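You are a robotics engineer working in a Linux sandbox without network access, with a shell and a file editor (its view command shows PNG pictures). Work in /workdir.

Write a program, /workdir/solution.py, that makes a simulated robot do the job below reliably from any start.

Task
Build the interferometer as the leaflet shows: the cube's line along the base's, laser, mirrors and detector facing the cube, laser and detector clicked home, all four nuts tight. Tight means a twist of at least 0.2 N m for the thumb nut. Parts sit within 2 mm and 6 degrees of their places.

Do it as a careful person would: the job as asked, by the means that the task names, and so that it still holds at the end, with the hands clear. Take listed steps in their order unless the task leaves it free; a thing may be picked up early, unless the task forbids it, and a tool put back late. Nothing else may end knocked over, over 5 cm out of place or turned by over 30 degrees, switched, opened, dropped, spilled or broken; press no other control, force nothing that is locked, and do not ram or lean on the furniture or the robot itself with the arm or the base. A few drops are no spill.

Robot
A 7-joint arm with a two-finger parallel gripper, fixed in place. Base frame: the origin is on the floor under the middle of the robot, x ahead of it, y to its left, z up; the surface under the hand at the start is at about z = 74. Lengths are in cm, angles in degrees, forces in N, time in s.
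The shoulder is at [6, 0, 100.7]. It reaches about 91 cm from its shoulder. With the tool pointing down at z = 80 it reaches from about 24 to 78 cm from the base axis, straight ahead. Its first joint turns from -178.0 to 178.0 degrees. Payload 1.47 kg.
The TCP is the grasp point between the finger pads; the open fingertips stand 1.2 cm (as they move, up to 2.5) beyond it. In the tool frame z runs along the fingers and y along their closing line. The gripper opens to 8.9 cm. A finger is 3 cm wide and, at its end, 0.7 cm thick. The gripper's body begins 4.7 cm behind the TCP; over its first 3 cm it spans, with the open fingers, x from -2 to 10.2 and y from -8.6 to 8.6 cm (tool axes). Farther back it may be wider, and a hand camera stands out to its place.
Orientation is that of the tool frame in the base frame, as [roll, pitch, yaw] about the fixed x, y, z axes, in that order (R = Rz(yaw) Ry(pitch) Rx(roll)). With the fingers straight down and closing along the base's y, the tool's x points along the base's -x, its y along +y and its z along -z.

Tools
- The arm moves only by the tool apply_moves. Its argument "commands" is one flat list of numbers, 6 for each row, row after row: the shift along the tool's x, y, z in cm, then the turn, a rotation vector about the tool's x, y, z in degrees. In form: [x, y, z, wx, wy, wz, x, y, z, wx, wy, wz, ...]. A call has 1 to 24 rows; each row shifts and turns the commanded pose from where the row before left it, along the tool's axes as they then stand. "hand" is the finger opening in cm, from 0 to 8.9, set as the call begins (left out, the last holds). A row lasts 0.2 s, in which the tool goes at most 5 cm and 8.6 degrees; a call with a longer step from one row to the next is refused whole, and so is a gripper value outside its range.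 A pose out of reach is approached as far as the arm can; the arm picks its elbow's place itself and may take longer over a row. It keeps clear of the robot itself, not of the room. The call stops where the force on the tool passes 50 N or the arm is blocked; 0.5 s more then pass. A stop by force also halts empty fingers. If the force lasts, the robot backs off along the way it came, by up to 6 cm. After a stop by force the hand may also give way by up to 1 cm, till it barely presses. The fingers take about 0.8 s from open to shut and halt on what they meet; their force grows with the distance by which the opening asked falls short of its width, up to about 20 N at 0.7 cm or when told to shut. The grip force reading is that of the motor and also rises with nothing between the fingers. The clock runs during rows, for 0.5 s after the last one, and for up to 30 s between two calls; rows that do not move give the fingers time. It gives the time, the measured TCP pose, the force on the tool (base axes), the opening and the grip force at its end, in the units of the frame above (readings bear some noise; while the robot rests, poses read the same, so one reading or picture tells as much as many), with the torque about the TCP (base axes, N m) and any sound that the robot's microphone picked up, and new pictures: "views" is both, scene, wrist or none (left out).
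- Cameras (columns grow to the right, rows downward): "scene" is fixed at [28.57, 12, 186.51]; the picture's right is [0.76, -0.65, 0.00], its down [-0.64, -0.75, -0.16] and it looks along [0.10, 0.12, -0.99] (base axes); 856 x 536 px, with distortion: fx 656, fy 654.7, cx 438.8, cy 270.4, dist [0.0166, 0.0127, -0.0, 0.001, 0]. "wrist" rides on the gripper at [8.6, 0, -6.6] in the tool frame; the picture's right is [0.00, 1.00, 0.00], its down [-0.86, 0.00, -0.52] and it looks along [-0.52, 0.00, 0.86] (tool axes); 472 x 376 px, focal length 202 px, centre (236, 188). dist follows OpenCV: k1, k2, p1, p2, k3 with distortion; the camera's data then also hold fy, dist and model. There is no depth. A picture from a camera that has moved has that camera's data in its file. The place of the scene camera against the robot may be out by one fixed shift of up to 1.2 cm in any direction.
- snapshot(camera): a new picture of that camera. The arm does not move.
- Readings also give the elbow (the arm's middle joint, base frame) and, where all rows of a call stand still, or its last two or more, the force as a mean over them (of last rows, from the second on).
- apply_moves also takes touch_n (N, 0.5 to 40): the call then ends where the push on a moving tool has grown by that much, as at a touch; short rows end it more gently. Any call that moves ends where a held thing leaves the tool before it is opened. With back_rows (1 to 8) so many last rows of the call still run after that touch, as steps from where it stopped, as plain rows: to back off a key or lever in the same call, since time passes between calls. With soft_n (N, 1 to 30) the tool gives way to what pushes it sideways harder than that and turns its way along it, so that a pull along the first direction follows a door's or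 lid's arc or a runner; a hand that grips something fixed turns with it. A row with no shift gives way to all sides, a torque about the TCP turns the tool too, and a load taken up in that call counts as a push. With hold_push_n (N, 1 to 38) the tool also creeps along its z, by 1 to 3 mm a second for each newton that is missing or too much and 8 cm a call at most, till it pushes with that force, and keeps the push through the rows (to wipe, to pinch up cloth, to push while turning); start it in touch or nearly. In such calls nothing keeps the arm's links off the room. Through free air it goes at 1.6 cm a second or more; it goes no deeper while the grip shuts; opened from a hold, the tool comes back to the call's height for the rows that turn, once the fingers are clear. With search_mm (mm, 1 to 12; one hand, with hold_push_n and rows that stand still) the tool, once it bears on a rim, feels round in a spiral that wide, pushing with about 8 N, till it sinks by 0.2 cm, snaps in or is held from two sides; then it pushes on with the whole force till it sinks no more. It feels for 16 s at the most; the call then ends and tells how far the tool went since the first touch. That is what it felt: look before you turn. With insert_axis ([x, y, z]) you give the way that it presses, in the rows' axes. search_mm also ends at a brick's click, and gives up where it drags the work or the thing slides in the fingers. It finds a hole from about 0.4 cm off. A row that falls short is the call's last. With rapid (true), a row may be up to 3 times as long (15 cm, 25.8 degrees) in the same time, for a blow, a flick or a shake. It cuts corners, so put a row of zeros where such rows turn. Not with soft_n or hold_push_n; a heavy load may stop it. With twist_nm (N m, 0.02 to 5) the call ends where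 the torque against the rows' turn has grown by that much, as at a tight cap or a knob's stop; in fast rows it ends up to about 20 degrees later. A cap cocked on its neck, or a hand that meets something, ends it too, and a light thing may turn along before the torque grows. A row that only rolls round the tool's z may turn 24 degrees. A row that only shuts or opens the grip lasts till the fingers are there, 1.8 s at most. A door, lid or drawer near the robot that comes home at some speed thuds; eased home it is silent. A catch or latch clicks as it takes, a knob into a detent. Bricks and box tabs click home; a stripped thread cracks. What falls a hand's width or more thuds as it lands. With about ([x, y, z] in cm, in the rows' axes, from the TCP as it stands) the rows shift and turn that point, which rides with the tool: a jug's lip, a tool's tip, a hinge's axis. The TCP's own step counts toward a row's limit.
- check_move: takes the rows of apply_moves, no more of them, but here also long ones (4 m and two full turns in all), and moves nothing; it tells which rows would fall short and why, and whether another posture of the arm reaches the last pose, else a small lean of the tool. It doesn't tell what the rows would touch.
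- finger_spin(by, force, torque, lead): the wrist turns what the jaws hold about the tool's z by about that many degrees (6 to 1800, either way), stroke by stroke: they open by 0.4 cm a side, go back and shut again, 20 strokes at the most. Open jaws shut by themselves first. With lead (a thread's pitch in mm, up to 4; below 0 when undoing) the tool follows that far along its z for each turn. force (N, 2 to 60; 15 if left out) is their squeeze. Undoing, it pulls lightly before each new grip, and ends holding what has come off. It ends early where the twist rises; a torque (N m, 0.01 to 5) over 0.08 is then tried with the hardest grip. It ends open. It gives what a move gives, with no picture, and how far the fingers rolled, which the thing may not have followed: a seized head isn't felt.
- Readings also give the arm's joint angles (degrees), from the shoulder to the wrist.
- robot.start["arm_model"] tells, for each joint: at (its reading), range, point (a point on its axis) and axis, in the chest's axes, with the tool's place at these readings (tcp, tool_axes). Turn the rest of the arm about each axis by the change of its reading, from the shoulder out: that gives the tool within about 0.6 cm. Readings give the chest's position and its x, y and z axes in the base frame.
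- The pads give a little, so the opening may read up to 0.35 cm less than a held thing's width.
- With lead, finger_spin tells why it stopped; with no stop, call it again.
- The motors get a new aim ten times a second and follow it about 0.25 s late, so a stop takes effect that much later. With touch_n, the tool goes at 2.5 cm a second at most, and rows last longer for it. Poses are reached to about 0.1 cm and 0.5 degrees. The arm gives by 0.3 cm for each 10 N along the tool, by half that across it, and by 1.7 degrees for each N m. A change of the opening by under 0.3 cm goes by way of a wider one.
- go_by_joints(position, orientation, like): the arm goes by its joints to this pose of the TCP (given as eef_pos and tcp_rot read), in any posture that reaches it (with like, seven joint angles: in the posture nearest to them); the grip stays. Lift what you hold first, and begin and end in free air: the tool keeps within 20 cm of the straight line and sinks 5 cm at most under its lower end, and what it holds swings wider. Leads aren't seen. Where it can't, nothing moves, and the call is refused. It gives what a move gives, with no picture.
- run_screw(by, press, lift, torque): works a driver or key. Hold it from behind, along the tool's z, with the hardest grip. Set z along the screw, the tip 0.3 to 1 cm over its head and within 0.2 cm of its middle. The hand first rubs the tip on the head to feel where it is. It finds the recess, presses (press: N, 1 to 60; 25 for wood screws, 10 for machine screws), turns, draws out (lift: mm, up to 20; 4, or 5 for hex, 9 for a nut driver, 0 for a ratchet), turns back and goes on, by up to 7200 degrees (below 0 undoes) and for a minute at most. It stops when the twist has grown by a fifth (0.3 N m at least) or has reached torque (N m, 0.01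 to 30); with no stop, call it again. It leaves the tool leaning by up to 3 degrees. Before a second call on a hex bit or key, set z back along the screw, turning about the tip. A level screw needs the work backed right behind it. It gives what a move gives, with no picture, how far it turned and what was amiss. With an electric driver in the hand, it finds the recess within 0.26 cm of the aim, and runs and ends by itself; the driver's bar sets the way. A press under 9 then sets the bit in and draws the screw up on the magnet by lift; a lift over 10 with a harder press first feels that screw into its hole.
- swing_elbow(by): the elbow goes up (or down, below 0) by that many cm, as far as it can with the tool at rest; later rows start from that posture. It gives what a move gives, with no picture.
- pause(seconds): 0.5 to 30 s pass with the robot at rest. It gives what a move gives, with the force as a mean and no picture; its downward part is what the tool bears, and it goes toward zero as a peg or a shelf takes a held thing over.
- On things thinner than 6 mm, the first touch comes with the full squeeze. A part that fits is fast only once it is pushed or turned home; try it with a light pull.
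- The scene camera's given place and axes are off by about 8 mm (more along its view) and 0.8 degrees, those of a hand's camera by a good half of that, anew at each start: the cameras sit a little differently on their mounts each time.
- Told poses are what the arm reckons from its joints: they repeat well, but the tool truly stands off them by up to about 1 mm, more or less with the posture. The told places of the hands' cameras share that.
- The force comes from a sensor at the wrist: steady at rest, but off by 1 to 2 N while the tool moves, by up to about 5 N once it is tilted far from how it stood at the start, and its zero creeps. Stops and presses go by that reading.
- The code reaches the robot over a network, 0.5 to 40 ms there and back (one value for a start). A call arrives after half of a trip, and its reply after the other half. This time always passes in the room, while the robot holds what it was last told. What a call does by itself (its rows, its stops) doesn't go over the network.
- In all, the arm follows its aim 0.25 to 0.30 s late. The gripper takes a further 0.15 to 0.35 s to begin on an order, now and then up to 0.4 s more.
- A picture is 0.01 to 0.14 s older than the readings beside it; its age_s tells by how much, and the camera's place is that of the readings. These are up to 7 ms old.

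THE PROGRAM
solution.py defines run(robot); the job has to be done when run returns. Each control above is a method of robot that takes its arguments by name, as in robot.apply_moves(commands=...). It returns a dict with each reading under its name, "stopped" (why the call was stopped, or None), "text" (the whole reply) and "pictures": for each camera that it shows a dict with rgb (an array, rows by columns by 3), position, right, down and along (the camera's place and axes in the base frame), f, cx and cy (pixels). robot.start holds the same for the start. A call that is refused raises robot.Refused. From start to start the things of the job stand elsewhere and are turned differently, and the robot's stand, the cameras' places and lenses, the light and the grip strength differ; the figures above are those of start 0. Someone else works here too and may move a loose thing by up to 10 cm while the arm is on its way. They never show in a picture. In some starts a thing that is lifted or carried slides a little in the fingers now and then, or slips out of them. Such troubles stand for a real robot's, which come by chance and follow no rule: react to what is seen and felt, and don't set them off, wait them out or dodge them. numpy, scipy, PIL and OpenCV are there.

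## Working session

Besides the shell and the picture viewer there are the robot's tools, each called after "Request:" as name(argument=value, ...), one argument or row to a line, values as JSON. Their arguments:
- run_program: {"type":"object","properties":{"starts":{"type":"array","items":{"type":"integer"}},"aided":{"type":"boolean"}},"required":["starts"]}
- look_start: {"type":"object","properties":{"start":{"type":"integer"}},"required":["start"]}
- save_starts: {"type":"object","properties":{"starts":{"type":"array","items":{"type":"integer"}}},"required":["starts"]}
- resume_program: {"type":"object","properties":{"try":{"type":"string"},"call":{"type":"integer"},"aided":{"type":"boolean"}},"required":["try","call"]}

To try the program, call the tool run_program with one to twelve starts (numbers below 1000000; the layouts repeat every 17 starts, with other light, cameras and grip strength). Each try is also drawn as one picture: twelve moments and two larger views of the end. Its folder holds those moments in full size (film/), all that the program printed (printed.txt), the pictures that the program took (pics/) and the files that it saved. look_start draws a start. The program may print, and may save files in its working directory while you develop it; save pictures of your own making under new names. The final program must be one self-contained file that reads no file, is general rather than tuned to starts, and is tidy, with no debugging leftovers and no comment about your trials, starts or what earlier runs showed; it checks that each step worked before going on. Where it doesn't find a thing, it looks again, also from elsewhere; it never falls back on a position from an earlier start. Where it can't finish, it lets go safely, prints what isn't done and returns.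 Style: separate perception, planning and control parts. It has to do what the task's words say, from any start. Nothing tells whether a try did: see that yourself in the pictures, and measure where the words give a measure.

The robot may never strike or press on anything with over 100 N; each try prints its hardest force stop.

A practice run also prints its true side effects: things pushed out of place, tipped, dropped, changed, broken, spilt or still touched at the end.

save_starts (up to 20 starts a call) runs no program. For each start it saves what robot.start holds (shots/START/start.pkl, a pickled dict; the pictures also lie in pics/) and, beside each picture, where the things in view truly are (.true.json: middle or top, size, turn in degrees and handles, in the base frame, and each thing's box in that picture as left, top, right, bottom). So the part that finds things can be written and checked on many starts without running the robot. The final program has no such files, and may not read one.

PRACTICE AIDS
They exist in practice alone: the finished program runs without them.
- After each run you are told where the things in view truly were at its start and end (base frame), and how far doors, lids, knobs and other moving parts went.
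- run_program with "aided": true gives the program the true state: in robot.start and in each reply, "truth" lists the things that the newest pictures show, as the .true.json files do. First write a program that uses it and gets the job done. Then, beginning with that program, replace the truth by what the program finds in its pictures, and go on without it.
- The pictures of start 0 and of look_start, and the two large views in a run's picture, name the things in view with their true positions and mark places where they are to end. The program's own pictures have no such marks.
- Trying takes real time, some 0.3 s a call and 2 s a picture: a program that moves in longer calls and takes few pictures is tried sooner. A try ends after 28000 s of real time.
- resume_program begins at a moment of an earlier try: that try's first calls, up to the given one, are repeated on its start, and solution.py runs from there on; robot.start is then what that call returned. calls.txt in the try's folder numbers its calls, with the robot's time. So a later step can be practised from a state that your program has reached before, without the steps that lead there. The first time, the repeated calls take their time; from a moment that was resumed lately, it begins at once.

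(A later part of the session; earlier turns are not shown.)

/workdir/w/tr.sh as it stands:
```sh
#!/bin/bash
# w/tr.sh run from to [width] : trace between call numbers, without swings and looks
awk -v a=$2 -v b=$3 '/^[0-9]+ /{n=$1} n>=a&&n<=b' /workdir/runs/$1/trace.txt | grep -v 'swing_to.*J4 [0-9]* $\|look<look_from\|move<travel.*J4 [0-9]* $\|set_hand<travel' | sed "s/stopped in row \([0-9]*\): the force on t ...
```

```bash
cd /workdir; w/tr.sh 025_start301 64 360 200 | grep "#" | grep -v "propped\|match [sc][la]\|carried\|hand \[\|closed\|# base" | cut -c1-170 | head -70; w/tr.sh 025_start306 175 225 200 | grep "#" | grep -v "propped\|match [sc][la]\|carried\|hand \[\|closed\|# base" | cut -c1-170
```

```text
   # !drop cube 3.6 [ 0.  -0.1  0. ]
   # PRINT Trying again: dropped.
   # ==== step 0 cube t 132 real 173 MB 459
   # by edges ['[3.46 1.49 1.1 ] t0 q-0.23 e0.00','[ 4.55 -2.82  1.1 ] t0 q-0.29 e0.00','[4.75 2.19 1.1 ] t0 q-0.16 e0.00','[ 5.38 -3.61  1.26] t25 q-0.22 e0.18','[-2.07 
   # plan cube False lean 30 t90 w2.0/3.0 m0.09 [-0.    2.08  1.65]
   # last look [ 0.1  -0.02 -0.  ] 0.8 q0.32 e0.77
   # put down [ 0.03 -0.05  0.21] [0.2,-0.6,1.1] True
   # ==== step 0 cube t 182 real 215 MB 459
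   # match cube [18.7   2.9  -0.73] t0 q0.97 e0.79 w7.75 [] False
   # plan cube True lean 0 t0 w2.0/3.0 m1.81 [0.   0.   2.25]
   # last look [-0.39 -1.28  0.  ] 3.3 q-0.75 e0.00
   # PRINT Trying again: the cube is no longer where it was.
   # ==== step 0 cube t 215 real 235 MB 459
   # match cube [28.32  0.75 -0.7 ] t0 q0.83 e0.78 w9.37 ['cartridge 3.63','sleeve 2.37'] False
   # match cube [28.25  0.77 -0.73] t0 q0.96 e0.81 w7.72 [] False
   # plan cube True lean 0 t0 w2.0/3.0 m1.81 [0.   0.   2.25]
   # last look [ 0.02 -0.01 -0.  ] 0.0 q0.96 e0.77
   # shift 0.06 d0.23 a0.1 e0.75
   # shift 0.04 d0.12 a0.7 e0.71
   # lowered [-0.01 -0.06  0.06] [0.7,-0.4,0.2]
   # seated? cube [ 0.   -0.02  0.01] t0.3 proud 0.01 q0.11 ['0.79','0.79','0.45','0.40']
   # ==== step 1 mirror t 291 real 280 MB 459
   # match mirror [ -5.54 -20.16  -0.4 ] t0 q0.52 e0.62 w4.63 [] False
   # plan mirror True lean 0 t0 w2.6/3.6 m1.71 [0.   0.   1.94]
   # last look [-0.01  0.02 -0.  ] 1.3 q0.51 e0.58
   # shift 0.04 d0.17 a0.1 e0.82
   # !drop mirror 3.6 [-0.  -0.1  0. ]
   # PRINT Trying again: dropped.
   # ==== step 1 mirror t 338 real 307 MB 459
   # match mirror [ 9.82 -0.02  0.75] t106 q0.30 e0.58 w3.07 ['sleeve 1.18','cartridge 0.73'] False
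   # plan mirror False lean 31 t106 w2.6/3.6 m-0.93 [2.5  0.   1.38]
   # last look [-0.1   0.39 -0.  ] 0.2 q0.04 e0.62
   # PRINT Trying again: the mirror is no longer where it was.
   # ==== step 1 mirror t 359 real 319 MB 459
   # match mirror [-18.37  -3.64  -1.11] t90 q0.55 e0.59 w4.70 [] False
   # plan mirror False lean 12 t90 w2.6/3.6 m0.35 [-2.46  0.   -0.28]
   # last look [-0.   -0.01 -0.  ] 1.0 q0.52 e0.62
   # put down [0.02 0.03 0.04] [0.1,-0.3,-0.5] True
   # ==== step 1 mirror t 408 real 351 MB 459
   # match mirror [ 9.81 -0.01  0.77] t107 q0.22 e0.56 w2.18 ['sleeve 1.00','cartridge 0.99'] False
   # plan mirror False lean 15 t107 w2.6/3.6 m1.22 [ 2.27  0.   -0.15]
   # last look [ 0.03  0.   -0.  ] 0.6 q0.39 e0.64
   # put down [ 0.07 -0.04 -0.06] [0.4,-0.1,0] True
   # ==== step 1 mirror t 472 real 404 MB 459
   # match mirror [-50.33 -15.07  -1.14] t90 q0.63 e0.64 w6.27 [] False
   # plan mirror False lean 36 t90 w2.6/3.6 m-1.02 [-2.36 -0.    1.46]
   # last look [ 0.04 -0.05 -0.  ] 0.7 q0.74 e0.65
   # put down [-0.05  0.02 -0.03] [0.2,-0.5,0.3] True
   # ==== step 1 mirror t 530 real 445 MB 459
   # match mirror [-50.33 -15.08  -0.43] t0 q0.56 e0.63 w5.10 [] False
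   # seated? cube [-0.01 -0.05 -0.03] t0.8 proud -0.03 q0.06 ['0.78','0.79','0.78','0.53']
   # plan mirror True lean 0 t0 w2.6/3.6 m1.71 [-0.    0.    1.94]
   # last look [-0.    0.02 -0.  ] 0.2 q0.39 e0.47
   # shift 0.02 d0.14 a0.1 e0.83
   # shift 0.04 d0.17 a0.6 e0.82
   # lowered [-0.02  0.01  0.37] [0.0,-0.7,0.1]
   # searched [-0.09  0.11  0.02]
   # lowered [-0.09  0.11  0.02] [0.7,-0.4,0]
   # seated? mirror [-0.01 -0.02 -0.07] t1.3 proud -0.07 q0.08 ['0.58','0.55','0.39','0.27']
   # ==== step 2 mirror t 625 real 518 MB 459
   # match mirror [18.69  3.07 -0.78] t78 q0.63 e0.56 w6.23 ['cartridge 3.01'] False
   # plan mirror False lean 30 t78 w2.6/3.6 m-0.11 [1.81 0.   1.64]
   # last look [-0.27 -0.23 -0.  ] 0.3 q0.45 e0.55
   # PRINT Trying again: the mirror is no longer where it was.
   # ==== step 2 mirror t 646 real 533 MB 459
   # match mirror [18.67  3.1  -0.81] t78 q0.61 e0.56 w6.06 ['cartridge 2.71'] False
   # plan mirror False lean 36 t78 w2.6/3.6 m-1.44 [2.5 0.  1.6]
   # match lens [-30.3  -19.55  -0.4 ] t0 q0.82 e0.63 w5.14 [] False
   # match mirror [-26.01 -20.11  -0.79] t78 q0.55 e0.59 w5.57 [] False
   # plan mirror False lean 36 t78 w2.6/3.6 m-1.39 [2.47 0.   1.62]
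   # last look [-0.46 -0.03 -0.  ] 0.7 q0.23 e0.54
   # PRINT Trying again: the mirror is no longer where it was.
   # ==== step 1 mirror t 334 real 275 MB 478
   # match mirror [-26.02 -20.11  -0.78] t78 q0.56 e0.59 w5.61 [] False
   # match lens [-30.3  -19.56  -0.38] t0 q0.80 e0.60 w4.90 [] False
   # plan mirror False lean 36 t78 w2.6/3.6 m-1.41 [ 2.49 -0.    1.61]
   # last look [-0.39 -0.01 -0.  ] 1.2 q0.24 e0.58
   # PRINT Trying again: the mirror is no longer where it was.
   # ==== step 1 mirror t 362 real 289 MB 478
   # match mirror [-26.03 -20.11  -0.79] t78 q0.57 e0.63 w5.89 [] False
   # match lens [-30.31 -19.56  -0.4 ] t0 q0.83 e0.65 w5.27 [] False
   # plan mirror False lean 55 t78 w2.6/3.1 m-2.35 [2.2  0.   1.74]
   # last look [-0.1  -0.02 -0.  ] 0.2 q0.66 e0.48
```

```bash
cd /workdir; grep -ho "heard: [a-z ,']*" runs/0{18,19,20,21,22,23,24,25}_*/trace.txt | sort | uniq -c | sort -rn; grep -l "heard: .*pop" runs/*/trace.txt; grep -H -B4 -A1 "heard: .*pop" runs/*/trace.txt | grep -v "#" | sed 's/runs.//; s/.trace.txt//' | cut -c1-330 | head -60
```

```text
    134 heard: snap 
     39 heard: thud
     19 heard: pop
      7 heard: snap
      3 heard: thud 
      1 heard: thud, thud
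runs/013_start21/trace.txt
runs/013_start23/trace.txt
runs/018_start34/trace.txt
runs/018_start46/trace.txt
runs/018_start47/trace.txt
runs/019_start100/trace.txt
runs/019_start116/trace.txt
runs/020_start119/trace.txt
runs/020_start131/trace.txt
runs/021_start147/trace.txt
runs/021_start148/trace.txt
runs/021_start152/trace.txt
runs/022_start206/trace.txt
runs/022_start209/trace.txt
runs/022_start211/trace.txt
runs/023_start215/trace.txt
runs/024_start229/trace.txt
runs/024_start237/trace.txt
runs/025_start305/trace.txt
013_start21-281 488 glide<move<aim  1 [55.46, -2.64, 80.13] e [-0.03, -0.0, 0.01] [0.0, -0.0, -0.3] F [0.1, -0.1, 0.0] [0.01, 0.01, -0.02] w 2.59 
013_start21-282 491 glide<lower_home<insert {'touch_n': 4} 13 [55.47, -2.62, 79.14] e [-0.02, 0.02, 0.27] [0.1, -0.0, -0.3] F [0.2, 0.1, 0.1] [0.02, 0.01, -0.02] w 2.59 heard: snap | stopped in row 13: the force on the tool changed by as much as was asked; the commanded pose now lies on the row's line, as far along as the tool g
013_start21:283 492 set_hand<let_go<insert {'hand': 3.3} 1 [55.5, -2.62, 79.22] e [0.01, 0.02, 0.08] [0.1, 0.0, 0.2] F [0.21, -0.11, -0.1] [0.02, 0.01, 0.0] w 3.29 heard: pop
013_start21-284 493 glide<move<back_off  4 [55.47, -2.62, 81.16] e [-0.03, 0.0, -0.06] [0.0, 0.0, 0.0] F [0.3, -0.2, 0.0] [0.04, 0.06, -0.01] w 3.29 
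--
013_start21-377 636 glide<move<aim  1 [61.48, 4.59, 80.37] e [-0.01, -0.02, -0.02] [0.1, 0.1, -0.0] F [0.1, 0.0, 0.1] [0.0, -0.02, -0.02] w 2.4 
013_start21-378 638 glide<lower_home<insert {'touch_n': 4} 13 [61.51, 4.57, 79.94] e [0.02, -0.04, 0.8] [0.1, 0.1, -0.1] F [0.0, 0.0, 0.5] [0.0, -0.05, -0.02] w 2.4 stopped in row 7: the force on the tool changed by as much as was asked; the commanded pose now lies on the row's line, as far along as the tool got
013_start21:379 644 press<lower_home<insert {'hold_push_n': 8, 'insert_axis': [-0.20961856290382178, 0.001706552818814669, 0.9777817475099507], 'search_mm': 3} 3 [61.44, 4.77, 79.44] e [-0.05, 0.16, -0.5] [-0.3, -0.5, 0.1] F [-0.71, -0.54, 7.05] [0.01, -0.01, -0.02] w 2.4 the tool went since the first touch: [-0.14, 0.21, -0.5] 
013_start21-380 645 glide<press<lower_home {'touch_n': 0.5} 3 [61.44, 4.77, 79.43] e [0.0, 0.0, 0.29] [0.0, -0.1, -0.0] F [0.0, 0.0, 0.8] [0.0, -0.01, -0.03] w 2.4 stopped in row 3: the force on the tool changed by as much as was asked; the commanded pose now lies on the row's line, as far along as the tool got
--
013_start23-216 350 glide<move<aim  1 [50.48, -2.61, 80.15] e [0.01, -0.02, 0.03] [-0.0, -0.0, 0.3] F [-0.2, 0.3, -0.2] [-0.02, -0.02, 0.02] w 2.6 
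013_start23-217 353 glide<lower_home<insert {'touch_n': 4} 13 [50.53, -2.61, 79.21] e [0.06, -0.02, 0.34] [-0.0, -0.0, 0.3] F [0.9, 0.1, -1.9] [-0.01, -0.06, 0.01] w 2.6 heard: snap | stopped in row 11: the force on the tool changed by as much as was asked; the commanded pose now lies on the row's line, as far along as the tool 
013_start23:218 354 set_hand<let_go<insert {'hand': 3.3} 1 [50.51, -2.61, 79.31] e [0.04, -0.02, 0.1] [0.0, -0.0, -0.2] F [0.12, 0.08, -0.47] [-0.01, 0.0, 0.01] w 3.32 heard: pop
013_start23-219 356 glide<move<back_off  4 [50.5, -2.61, 81.31] e [-0.01, -0.0, 0.0] [0.0, 0.1, -0.0] F [-0.3, 0.3, 0.2] [-0.03, -0.03, 0.01] w 3.32 
--
018_start34-229 392 glide<move<aim  1 [48.12, 23.32, 80.13] e [0.03, 0.03, 0.06] [-0.2, 0.0, -0.3] F [0.1, 0.2, -0.3] [-0.03, 0.01, 0.0] w 2.6 J4 126 
018_start34-230 396 glide<lower_home<insert {'touch_n': 4} 15 [48.13, 23.25, 79.12] e [0.04, -0.04, 0.55] [0.1, 0.1, -0.4] F [1.1, 0.6, -2.3] [-0.15, -0.04, 0.04] w 2.6 J4 126 heard: snap | stopped in row 12: the force on the tool changed by as much as was asked; the commanded pose now lies on the row's line, as far along as the
018_start34:231 397 set_hand<let_go<carry_out {'hand': 3.3} 1 [48.13, 23.29, 79.21] e [0.04, 0.0, 0.09] [0.1, 0.1, 0.1] F [0.33, 0.23, -0.59] [-0.02, 0.01, -0.01] w 3.28 J4 126 heard: pop
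018_start34-232 398 glide<move<back_off  4 [48.11, 23.36, 81.16] e [-0.02, 0.07, -0.05] [0.0, 0.0, 0.0] F [0.3, -0.1, -0.2] [0.01, 0.04, 0.0] w 3.28 J4 125 
--
018_start46-604 1042 glide<move<aim  1 [41.7, 27.37, 80.12] e [0.06, 0.01, -0.02] [0.2, 0.1, -0.0] F [-0.4, 0.0, -1.9] [-0.13, 0.05, -0.01] w 0.33 J4 133 
018_start46-605 1045 glide<lower_home<insert {'touch_n': 4} 14 [41.62, 27.38, 79.4] e [-0.02, 0.02, 0.66] [0.2, 0.1, 0.1] F [-0.2, 0.2, -1.7] [-0.09, 0.04, -0.05] w 0.33 J4 133 stopped in row 11: the force on the tool changed by as much as was asked; the commanded pose now lies on the row's line, as far along as the tool got
018_start46:606 1046 set_hand<let_go<carry_out {'hand': 1.1} 1 [41.75, 27.37, 79.39] e [0.11, 0.01, -0.01] [0.2, 0.1, 0.1] F [-1.35, -0.46, 0.41] [-0.03, -0.07, -0.01] w 1.08 J4 133 heard: pop
018_start46-607 1048 glide<move<back_off  4 [41.71, 27.36, 81.41] e [-0.04, -0.01, 0.02] [0.0, 0.0, 0.0] F [-0.3, -0.1, 0.0] [0.01, -0.04, -0.01] w 1.08 J4 132 
--
018_start47-206 333 glide<move<aim  1 [38.4, 34.48, 80.7] e [-0.02, -0.0, -0.01] [-0.2, 0.0, -0.2] F [0.1, -0.2, -0.8] [0.03, 0.02, 0.01] w 1.98 J4 127 
018_start47-207 336 glide<lower_home<insert {'touch_n': 4} 15 [38.38, 34.52, 79.69] e [-0.04, 0.04, 0.48] [-0.1, 0.0, -0.2] F [-0.2, 0.2, -1.7] [0.04, -0.05, 0.0] w 1.98 J4 127 heard: snap | stopped in row 13: the force on the tool changed by as much as was asked; the commanded pose now lies on the row's line, as far along as th
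018_start47:208 337 set_hand<let_go<carry_out {'hand': 2.7} 1 [38.45, 34.42, 79.78] e [0.03, -0.06, 0.09] [-0.1, 0.0, -0.2] F [-0.06, 0.04, -0.56] [0.02, -0.01, 0.0] w 2.72 J4 128 heard: pop
018_start47-209 338 glide<move<back_off  4 [38.47, 34.5, 81.79] e [0.02, 0.08, 0.01] [0.1, 0.0, 0.0] F [0.4, -0.2, 0.2] [0.04, 0.05, 0.0] w 2.72 J4 127 
--
019_start100-799 1398 glide<move<aim {'touch_n': 8} 1 [34.45, 27.42, 80.33] e [-0.07, 0.06, 0.05] [-0.0, -0.1, -0.1] F [-0.7, 1.2, -3.5] [-0.31, -0.01, -0.03] w 0.31 J4 144 
019_start100-800 1402 glide<lower_home<insert {'touch_n': 4} 14 [34.44, 27.39, 79.35] e [-0.08, 0.03, 0.47] [-0.1, 0.0, -0.0] F [-1.0, 0.7, -2.6] [-0.17, -0.09, -0.06] w 0.31 J4 144 stopped in row 14: the force on the tool changed by as much as was asked; the commanded pose now lies on the row's line, as far along as the tool go
019_start100:801 1403 set_hand<let_go<carry_out {'hand': 1.1} 1 [34.51, 27.45, 79.29] e [-0.01, 0.09, -0.06] [-0.1, 0.0, -0.0] F [-1.21, 0.71, -1.52] [-0.16, -0.15, -0.03] w 1.09 J4 144 heard: pop
019_start100-802 1405 glide<move<back_off  4 [34.51, 27.43, 81.27] e [0.0, -0.02, -0.02] [0.0, 0.0, 0.0] F [-1.0, 1.0, -1.1] [-0.17, -0.17, -0.03] w 1.09 J4 144 
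--
019_start116-778 1319 glide<move<aim {'touch_n': 8} 1 [34.25, 27.79, 80.88] e [0.02, 0.02, 0.02] [0.1, -0.0, -0.2] F [-0.4, 0.7, -1.7] [-0.2, 0.06, -0.01] w 0.32 J4 144 
019_start116-779 1322 glide<lower_home<insert {'touch_n': 4} 14 [34.16, 27.77, 79.98] e [-0.07, -0.0, 0.52] [0.2, -0.1, -0.2] F [-1.2, -0.2, -1.0] [-0.08, 0.06, 0.05] w 0.32 J4 144 stopped in row 11: the force on the tool changed by as much as was asked; the commanded pose now lies on the row's line, as far along as the tool got
019_start116:780 1323 set_hand<let_go<carry_out {'hand': 1.1} 1 [34.21, 27.88, 80.0] e [-0.02, 0.11, 0.02] [0.2, -0.1, -0.2] F [-0.7, -0.02, 0.22] [-0.05, -0.05, 0.0] w 1.08 J4 144 heard: pop
019_start116-781 1324 glide<move<back_off  4 [33.97, 28.0, 81.99] e [-0.01, -0.09, 0.01] [0.0, 0.0, 0.0] F [-0.6, 0.6, 0.1] [-0.1, -0.09, -0.02] w 1.08 J4 143 
--
020_start119-341 608 glide<move<aim {'touch_n': 8} 1 [48.15, 23.3, 80.12] e [0.01, 0.04, 0.01] [-0.1, -0.1, -0.3] F [0.1, 0.0, -0.3] [0.0, -0.01, 0.01] w 2.6 J4 126 
020_start119-342 612 glide<lower_home<insert {'touch_n': 4} 15 [48.17, 23.29, 79.14] e [0.03, 0.03, 0.53] [-0.1, -0.1, -0.3] F [0.9, 0.4, -1.8] [0.01, -0.03, 0.01] w 2.6 J4 126 heard: snap | stopped in row 13: the force on the tool changed by as much as was asked; the commanded pose now lies on the row's line, as far along as th
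020_start119:343 613 set_hand<let_go<carry_out {'hand': 3.3} 1 [48.16, 23.3, 79.22] e [0.02, 0.04, 0.08] [-0.1, -0.1, 0.2] F [0.21, 0.02, -0.67] [0.0, -0.04, 0.01] w 3.28 J4 126 heard: pop
020_start119-344 614 glide<move<back_off  4 [48.15, 23.28, 81.22] e [-0.01, -0.02, 0.0] [-0.0, -0.1, -0.0] F [0.1, -0.1, -0.2] [0.0, 0.0, 0.0] w 3.28 J4 125 
--
020_start131-557 993 glide<move<aim {'touch_n': 8} 1 [44.14, 35.64, 81.03] e [0.0, -0.02, -0.01] [0.1, 0.2, -0.1] F [0.2, 0.1, 0.3] [-0.05, 0.04, 0.02] w 0.8 J4 116 
020_start131-558 996 glide<lower_home<insert {'touch_n': 4} 15 [44.16, 35.68, 80.01] e [0.02, 0.02, 0.47] [0.0, 0.2, -0.1] F [0.3, 0.3, 0.7] [-0.06, 0.03, 0.03] w 0.8 J4 116 stopped in row 13: the force on the tool changed by as much as was asked; the commanded pose now lies on the row's line, as far along as the tool got
020_start131:559 997 set_hand<let_go<carry_out {'hand': 1.5} 1 [44.24, 35.68, 80.07] e [0.1, 0.02, 0.06] [0.0, 0.2, -0.1] F [1.16, -0.45, 1.27] [-0.07, 0.03, 0.01] w 1.47 J4 116 heard: pop
020_start131-560 998 glide<move<back_off  4 [44.15, 35.7, 82.01] e [-0.09, 0.02, -0.06] [0.0, 0.0, 0.0] F [0.2, -0.2, 0.4] [0.0, 0.03, 0.01] w 1.47 J4 116 
--
021_start147-184 340 glide<move<aim {'touch_n': 8} 1 [52.1, 27.54, 80.24] e [-0.02, 0.02, -0.04] [-0.1, 0.1, -0.2] F [0.6, 0.8, -0.4] [-0.15, 0.09, 0.02] w 2.6 J4 98 
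021_start147-185 343 glide<lower_home<insert {'touch_n': 4} 15 [52.11, 27.49, 79.37] e [-0.01, -0.03, 0.59] [-0.2, -0.1, -0.2] F [1.8, 1.7, -2.1] [-0.29, 0.09, 0.04] w 2.6 J4 98 heard: snap | stopped in row 11: the force on the tool changed by as much as was asked; the commanded pose now lies on the row's line, as far along as t
021_start147:186 344 set_hand<let_go<carry_out {'hand': 3.3} 1 [52.14, 27.5, 79.45] e [0.02, -0.02, 0.08] [-0.1, -0.0, 0.2] F [0.89, 1.09, -0.86] [-0.14, 0.09, 0.02] w 3.28 J4 98 heard: pop
021_start147-187 345 glide<move<back_off  4 [52.43, 27.83, 81.37] e [-0.0, 0.03, -0.04] [0.0, 0.0, 0.0] F [0.5, 0.8, -0.5] [-0.16, 0.1, 0.02] w 3.28 J4 96 
--
021_start148-444 822 glide<move<aim {'touch_n': 8} 1 [41.86, 38.01, 80.4] e [-0.03, 0.01, -0.0] [0.1, 0.1, -0.3] F [0.1, 0.1, -0.8] [-0.01, 0.01, 0.04] w 2.0 J4 116 
021_start148-445 825 glide<lower_home<insert {'touch_n': 4} 15 [41.92, 37.98, 79.44] e [0.03, -0.02, 0.54] [0.1, -0.0, -0.3] F [0.6, 0.0, -1.6] [0.01, -0.02, 0.04] w 2.0 J4 116 heard: snap | stopped in row 12: the force on the tool changed by as much as was asked; the commanded pose now lies on the row's line, as far along as th
021_start148:446 826 set_hand<let_go<carry_out {'hand': 2.7} 1 [41.92, 37.97, 79.52] e [0.03, -0.03, 0.08] [0.1, 0.0, 0.2] F [0.17, 0.14, -0.54] [-0.03, -0.02, 0.02] w 2.72 J4 116 heard: pop
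021_start148-447 827 glide<move<back_off  4 [41.85, 38.03, 81.54] e [-0.07, 0.06, 0.02] [0.0, 0.0, 0.0] F [0.1, 0.1, -0.4] [-0.02, 0.0, 0.03] w 2.72 J4 116 
--
```

```bash
cd /workdir; for r in runs/022_* runs/025_*; do echo "== $r"; w/tr.sh ${r#runs/} 0 2000 400 | grep -A2 "heard: snap" | grep -v "#\|^--" | sed 's/{[^}]*}//; s/\[[^]]*\] F/F/; s/ J4 [0-9]*//' | cut -c1-170; done | head -110
```

```text
== runs/022_start200
179 301 press<lower_home<insert  3 [41.12,23.3,79.46] e [0.02,0.01,-0.31] F [-2.55,-1.44,4.74] [-0.02,-0.05,0.01] w 2.61 the tool went since the first touch: [-0.02,0,-0.
180 302 glide<press<lower_home  3 [41.12,23.3,79.46] e [0.0,0,0.3] F [-0.1,-0.1,-0.4] [0.01,-0.04,0.01] w 2.61 TOUCH2
240 413 press<lower_home<insert  3 [38.32,34.45,79.72] e [-0.11,0.03,-0.43] F [-1.99,-0.48,5.05] [0.03,-0.06,0.02] w 2.01 the tool went since the first touch: [-0.1,-0.02
241 414 glide<press<lower_home  3 [38.32,34.45,79.72] e [0.0,0,0.3] F [-0.2,0.3,0.3] [0.03,-0.03,0.02] w 2.01 TOUCH3
== runs/022_start201
186 309 glide<lower_home<insert  15 [37.49,26.74,79.75] e [-0.06,-0.02,0.47] F [0.6,1.0,-3.0] [-0.07,-0.04,0.01] w 2.59 heard: snap | TOUCH12
187 310 set_hand<let_go<carry_out  1 [37.53,26.76,79.8] e [-0.02,0,0.05] F [-0.09,0.36,-1.24] [-0.05,-0.02,0] w 3.28 
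219 360 glide<lower_home<insert  15 [34.89,37.91,79.56] e [-0.01,-0.01,0.57] F [-0.1,0.3,-2.3] [-0.04,-0.06,0.02] w 2.0 heard: snap | TOUCH12
220 361 set_hand<let_go<carry_out  1 [34.92,37.9,79.64] e [0.02,-0.02,0.08] F [-0.09,0.22,-0.86] [-0.04,-0.03,0.01] w 2.72 
== runs/022_start202
207 395 press<lower_home<insert  3 [37.47,26.71,79.36] e [0.03,-0.19,-0.45] F [-0.79,-0.69,6.75] [0.02,0,-0.01] w 2.61 the tool went since the first touch: [0.0,-0.18,-0.
208 396 glide<press<lower_home  3 [37.47,26.71,79.36] e [0.0,0,0.3] F [0.0,0.1,0.5] [0.04,-0.02,0] w 2.61 TOUCH2
247 464 press<lower_home<insert  3 [34.83,37.94,79.46] e [-0.19,-0.07,-0.47] F [-0.07,-0.92,6.05] [0.03,0.07,0] w 2.0 the tool went since the first touch: [-0.23,-0.11,-0
248 465 glide<press<lower_home  3 [34.83,37.94,79.46] e [0.0,0,0.3] F [0.5,0.1,-0.1] [0.02,0.07,-0.01] w 2.0 TOUCH2
== runs/022_start203
200 345 glide<lower_home<insert  15 [44.58,26.78,79.7] e [-0.01,-0.02,0.5] F [0.4,0.5,-2.1] [0.02,-0.14,0] w 2.59 heard: snap | TOUCH13
201 346 set_hand<let_go<carry_out  1 [44.58,26.78,79.75] e [-0.01,-0.02,0.05] F [-0.18,-0.05,-1.26] [0.06,-0.05,0.02] w 3.26 
260 447 press<click_home<insert  3 [41.93,37.97,79.45] e [-0.02,0.01,-0.11] F [-2.65,-2.88,6.6] [-0.01,0.04,0.04] w 1.98 heard: snap
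261 448 glide<press<click_home  3 [41.93,37.97,79.45] e [0.0,0,0.3] F [-0.3,0,0.3] [0.05,-0.06,0.03] w 1.98 TOUCH2
262 450 set_hand<let_go<carry_out  1 [41.93,37.97,79.46] e [0.0,0,0.01] F [-0.31,-0.16,-0.08] [0.04,-0.04,0.02] w 2.72 
== runs/022_start204
234 416 glide<lower_home<insert  15 [48.18,23.26,79.09] e [0.01,0.01,0.55] F [0.7,0.2,-1.5] [0.0,-0.03,-0.02] w 2.59 heard: snap | TOUCH13
235 417 set_hand<let_go<carry_out  1 [48.17,23.27,79.16] e [0.0,0.02,0.07] F [0.03,-0.03,-0.33] [0.03,-0.04,-0.01] w 3.27 
267 470 glide<lower_home<insert  15 [45.51,34.39,79.4] e [0,-0.01,0.54] F [0.5,0.7,-1.4] [0.03,-0.11,0] w 2.0 heard: snap | TOUCH13
268 471 set_hand<let_go<carry_out  1 [45.53,34.4,79.52] e [0.02,0,0.12] F [0.08,0.01,-0.19] [0.01,-0.04,-0.02] w 2.73 
== runs/022_start205
179 321 press<lower_home<insert  3 [52.36,27.5,79.37] e [-0.03,0.03,-0.34] F [-2.22,-1.36,5.67] [-0.04,0.06,0] w 2.58 the tool went since the first touch: [-0.01,-0.01,-0
180 322 glide<press<lower_home  3 [52.36,27.5,79.37] e [0.0,0,0.3] F [0.5,0.2,0.7] [-0.02,0.04,0] w 2.58 TOUCH2
219 386 press<lower_home<insert  3 [48.88,38.08,79.46] e [-0.15,0.11,-0.49] F [0.27,-1.04,6.78] [0.03,0.15,-0.01] w 2.01 the tool went since the first touch: [-0.21,0.03,
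220 387 glide<press<lower_home  3 [48.88,38.08,79.46] e [0.0,0,0.3] F [0.9,-0.1,0.4] [0.03,0.11,-0.01] w 2.01 TOUCH1
== runs/022_start206
215 378 glide<lower_home<insert  15 [37.54,33.87,79.12] e [0.01,0.02,0.52] F [-0.3,0,0.3] [0.04,-0.05,0.01] w 2.6 heard: snap | TOUCH13
216 380 set_hand<let_go<carry_out  1 [37.54,33.87,79.11] e [0.01,0.02,-0.01] F [-0.09,-0.01,0.35] [0.02,0.01,0.01] w 3.28 
249 433 glide<lower_home<insert  15 [34.82,45.06,79.42] e [-0.02,0.04,0.51] F [0.0,0.4,-1.5] [0.05,0.06,-0.01] w 2.01 heard: snap | TOUCH13
250 435 set_hand<let_go<carry_out  1 [34.84,45.01,79.47] e [0.0,-0.01,0.05] F [-0.11,0.2,-0.25] [0.0,-0.01,0] w 2.72 heard: pop
== runs/022_start207
171 295 press<lower_home<insert  3 [40.52,-12.66,79.38] e [0.0,0.01,-0.38] F [-2.53,1.29,5.26] [-0.02,-0.03,0] w 2.6 the tool went since the first touch: [0.0,0.03,-0.07]
172 296 glide<press<lower_home  3 [40.52,-12.66,79.38] e [0.0,0,0.3] F [-0.6,0.3,0.3] [-0.03,-0.05,0] w 2.6 TOUCH2
218 373 press<lower_home<insert  3 [47.04,-2.84,79.37] e [0.05,0.01,-0.33] F [-2.5,-0.98,6.34] [0.02,0.03,-0.01] w 2.79 the tool went since the first touch: [0.0,-0.01,-0
219 374 glide<press<lower_home  3 [47.04,-2.84,79.37] e [0.0,0,0.3] F [0.4,-0.3,0.7] [0.02,0.04,0] w 2.79 TOUCH2
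== runs/022_start208
226 409 glide<lower_home<insert  15 [55.46,-2.6,79.08] e [-0.01,0.01,0.5] F [1.4,0,-2.7] [0.0,0.07,0.01] w 2.6 heard: snap | TOUCH13
227 410 set_hand<let_go<carry_out  1 [55.5,-2.6,79.13] e [0.03,0.01,0.05] F [0.4,-0.01,-0.91] [0.01,0,0] w 3.29 
260 462 glide<lower_home<insert  15 [61.48,7.11,79.41] e [-0.02,-0.03,0.52] F [0.0,0.3,-1.8] [-0.11,-0.05,0.03] w 2.01 heard: snap | TOUCH13
261 463 set_hand<let_go<carry_out  1 [61.53,7.12,79.54] e [0.03,-0.02,0.13] F [0.1,0.45,-1.37] [0.05,0,0] w 2.73 
== runs/022_start209
170 289 glide<lower_home<insert  15 [44.29,26.52,79.44] e [0.07,0.03,0.58] F [0.3,-0.2,-0.4] [0.09,-0.05,-0.02] w 2.58 heard: snap | TOUCH12
171 290 set_hand<let_go<carry_out  1 [44.27,26.53,79.52] e [0.05,0.04,0.08] F [-0.26,-0.35,-0.52] [0.09,-0.06,-0.02] w 3.26 
205 345 press<lower_home<insert  3 [41.9,38.03,79.47] e [-0.07,0.04,-0.26] F [-3.97,-1.03,4.84] [0.06,-0.07,0.01] w 2.01 the tool went since the first touch: [-0.03,0,-0.
206 346 glide<press<lower_home  3 [41.9,38.03,79.47] e [0.0,0,0.3] F [-0.8,0.2,0.1] [0.05,-0.08,0.01] w 2.01 TOUCH3
== runs/022_start210
231 382 glide<lower_home<insert  15 [50.57,-2.6,79.12] e [0.06,-0.03,0.49] F [0.9,0.3,-1.5] [-0.12,-0.04,0] w 2.61 heard: snap | TOUCH12
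232 383 set_hand<let_go<carry_out  1 [50.57,-2.59,79.17] e [0.06,-0.02,0.05] F [0.43,0.15,-0.5] [-0.01,0.04,0.01] w 3.27 
266 437 press<click_home<insert  3 [56.51,7.19,79.5] e [0.0,-0.04,-0.1] F [-3.43,-1.0,6.89] [-0.15,0.17,0.02] w 2.01 heard: snap
267 438 glide<press<click_home  3 [56.51,7.19,79.5] e [0.0,0,0.3] F [0.1,0,0.5] [-0.01,0.03,0] w 2.01 TOUCH2
268 439 set_hand<let_go<carry_out  1 [56.53,7.27,79.47] e [0.02,0.08,-0.03] F [0.03,-0.04,0.29] [0.05,0.02,0] w 2.73 
== runs/022_start211
172 300 glide<lower_home<insert  15 [51.61,33.79,79.17] e [-0.03,-0.04,0.57] F [-0.2,-0.9,-1.1] [0.1,-0.11,-0.03] w 2.59 heard: snap | TOUCH12
173 302 set_hand<let_go<carry_out  1 [51.63,33.79,79.25] e [-0.01,-0.04,0.08] F [0.18,-0.12,-0.34] [0.0,0.05,-0.01] w 3.27 
207 358 glide<lower_home<insert  15 [48.95,45.04,79.5] e [0,0.03,0.58] F [1.3,1.4,-1.6] [0.0,0.06,0.01] w 2.0 heard: snap | TOUCH13
208 359 set_hand<let_go<carry_out  1 [48.95,45.07,79.61] e [0,0.06,0.11] F [0.4,0.33,-0.4] [-0.03,0.04,-0.01] w 2.73 heard: pop
== runs/025_start300
421 750 glide<lower_home<insert  15 [51.63,26.85,79.02] e [-0.03,0.03,0.54] F [0.9,0.8,-2.7] [-0.07,0.01,-0.01] w 2.6 heard: snap | TOUCH13
422 751 set_hand<let_go<carry_out  1 [51.65,26.85,79.11] e [-0.01,0.03,0.09] F [0.2,0.37,-1.61] [-0.03,0.01,-0.01] w 3.28 
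478 848 glide<lower_home<insert  7 [48.96,37.99,79.33] e [0.02,0,0.54] F [0.1,-0.3,-0.8] [0.0,0.06,-0.01] w 2.0 heard: snap | TOUCH4
479 849 set_hand<let_go<carry_out  1 [48.96,37.99,79.33] e [0.02,0,0] F [0.31,0.01,-1.01] [-0.03,0.09,-0.02] w 2.72 
== runs/025_start301
630 1171 glide<lower_home<insert  15 [44.6,26.78,79.36] e [0.02,-0.01,0.5] F [1.0,0.6,-1.8] [-0.01,-0.01,0] w 2.6 heard: snap | TOUCH13
631 1172 set_hand<let_go<carry_out  1 [44.55,26.81,79.41] e [-0.03,0.02,0.05] F [0.3,0.32,-0.8] [-0.06,-0.01,-0.01] w 3.28 
690 1277 press<lower_home<insert  3 [41.94,37.88,79.35] e [0.04,-0.07,-0.36] F [-1.29,-1.98,4.7] [-0.02,0,-0.01] w 2.0 the tool went since the first touch: [0.0,-0.03,-0.
691 1278 glide<press<lower_home  3 [41.94,37.87,79.35] e [0.0,-0.01,0.3] F [0.1,0.1,0.7] [-0.01,-0.01,0] w 2.0 TOUCH2
== runs/025_start302
349 594 glide<lower_home<insert  15 [41.06,23.28,79.04] e [0.01,0,0.44] F [1.0,0.8,-2.0] [-0.04,-0.07,-0.01] w 2.6 heard: snap | TOUCH13
350 596 set_hand<let_go<carry_out  1 [41.05,23.28,79.16] e [0.0,0,0.12] F [0.44,0.38,-1.1] [0.0,-0.01,-0.01] w 3.29 
385 652 glide<lower_home<insert  15 [38.37,34.44,79.73] e [0.0,0,0.52] F [0.6,0.9,-2.0] [0.02,-0.03,-0.01] w 2.01 heard: snap | TOUCH13
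386 653 set_hand<let_go<carry_out  1 [38.35,34.45,79.86] e [-0.02,0.01,0.13] F [0.19,0.26,-0.66] [0.0,-0.01,0] w 2.73 
== runs/025_start303
314 532 glide<lower_home<insert  15 [37.55,26.81,79.72] e [-0.02,0,0.48] F [0.0,0.2,-1.4] [0.02,0,-0.02] w 2.59 heard: snap | TOUCH12
315 533 set_hand<let_go<carry_out  1 [37.57,26.8,79.83] e [0,-0.01,0.11] F [0.03,-0.09,-0.31] [0.07,0.02,-0.01] w 3.26 
348 588 press<lower_home<insert  3 [34.85,37.97,79.43] e [-0.06,0,-0.36] F [-1.82,-1.13,4.95] [-0.01,0.07,-0.03] w 1.98 the tool went since the first touch: [-0.03,-0.01,
349 590 glide<press<lower_home  3 [34.85,37.97,79.43] e [0.0,0,0.3] F [0.3,0.2,1.1] [0.01,0.07,-0.02] w 1.98 TOUCH2
== runs/025_start304
346 582 glide<lower_home<insert  15 [37.57,26.86,79.11] e [0.01,0.03,0.48] F [0.9,1.1,-2.5] [-0.04,0.02,0.03] w 2.6 heard: snap | TOUCH12
347 583 set_hand<let_go<carry_out  1 [37.59,26.88,79.25] e [0.03,0.05,0.14] F [0.7,0.43,-1.57] [-0.03,0.08,0.02] w 3.27 
382 644 glide<lower_home<insert  15 [34.81,38.01,79.5] e [-0.07,0.01,0.55] F [1.1,1.0,-2.8] [0.0,0.05,0.03] w 2.0 heard: snap | TOUCH12
383 645 set_hand<let_go<carry_out  1 [34.83,38.04,79.55] e [-0.05,0.04,0.05] F [0.66,0.18,-1.41] [0.04,0.06,0.01] w 2.73 
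== runs/025_start305
376 655 glide<lower_home<insert  15 [44.53,26.81,79.72] e [-0.07,-0.01,0.51] F [-0.1,0.7,-1.0] [-0.04,0.06,0] w 2.59 heard: snap | TOUCH12
377 656 set_hand<let_go<carry_out  1 [44.64,26.86,79.82] e [0.04,0.04,0.1] F [-0.32,0.37,-0.27] [-0.1,0.02,0.01] w 3.29 
470 814 glide<lower_home<insert  15 [41.91,37.96,79.46] e [-0.01,-0.01,0.54] F [0.3,0.8,-0.7] [-0.13,0.01,0] w 1.99 heard: snap | TOUCH13
471 815 set_hand<let_go<carry_out  1 [41.88,37.98,79.56] e [-0.04,0.01,0.1] F [0.12,0.8,0.28] [-0.14,0.04,0.01] w 2.71 heard: pop
== runs/025_start306
477 836 glide<lower_home<insert  15 [48.16,23.34,79.11] e [0.05,0.01,0.53] F [0.2,0.3,-2.0] [0.16,-0.07,0.02] w 2.6 heard: snap | TOUCH12
478 837 set_hand<let_go<carry_out  1 [48.15,23.37,79.22] e [0.04,0.04,0.11] F [-0.42,-0.19,-0.92] [0.04,-0.09,0] w 3.27 
548 955 glide<lower_home<insert  15 [45.47,34.49,79.34] e [0.06,0.02,0.45] F [-0.1,0.3,-2.0] [0.09,-0.14,0.03] w 2.0 heard: snap | TOUCH13
549 956 set_hand<let_go<carry_out  1 [45.48,34.51,79.48] e [0.07,0.04,0.14] F [-0.58,-0.17,-0.73] [0.03,-0.11,0.01] w 2.73 
== runs/025_start307
432 747 press<lower_home<insert  3 [51.66,26.79,79.06] e [-0.04,-0.01,-0.35] F [-2.58,-1.0,5.45] [0.06,-0.05,0.02] w 2.6 the tool went since the first touch: [-0.04,-0.01
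433 747 glide<press<lower_home  3 [51.66,26.79,79.06] e [0.0,0,0.3] F [0.2,0.5,0.7] [0.01,-0.01,0.02] w 2.6 TOUCH1
470 808 press<click_home<insert  3 [49.05,37.97,79.44] e [0.03,-0.01,-0.11] F [-2.59,-1.57,6.46] [-0.16,0.01,0] w 2.0 heard: snap
471 808 glide<press<click_home  3 [49.05,37.97,79.44] e [0.0,0,0.3] F [0.0,0.7,0.8] [-0.1,-0.05,0.01] w 2.0 TOUCH2
472 810 set_hand<let_go<carry_out  1 [49.04,37.96,79.43] e [-0.01,-0.01,-0.01] F [-0.18,0.44,0.7] [-0.05,-0.03,0] w 2.71 
```

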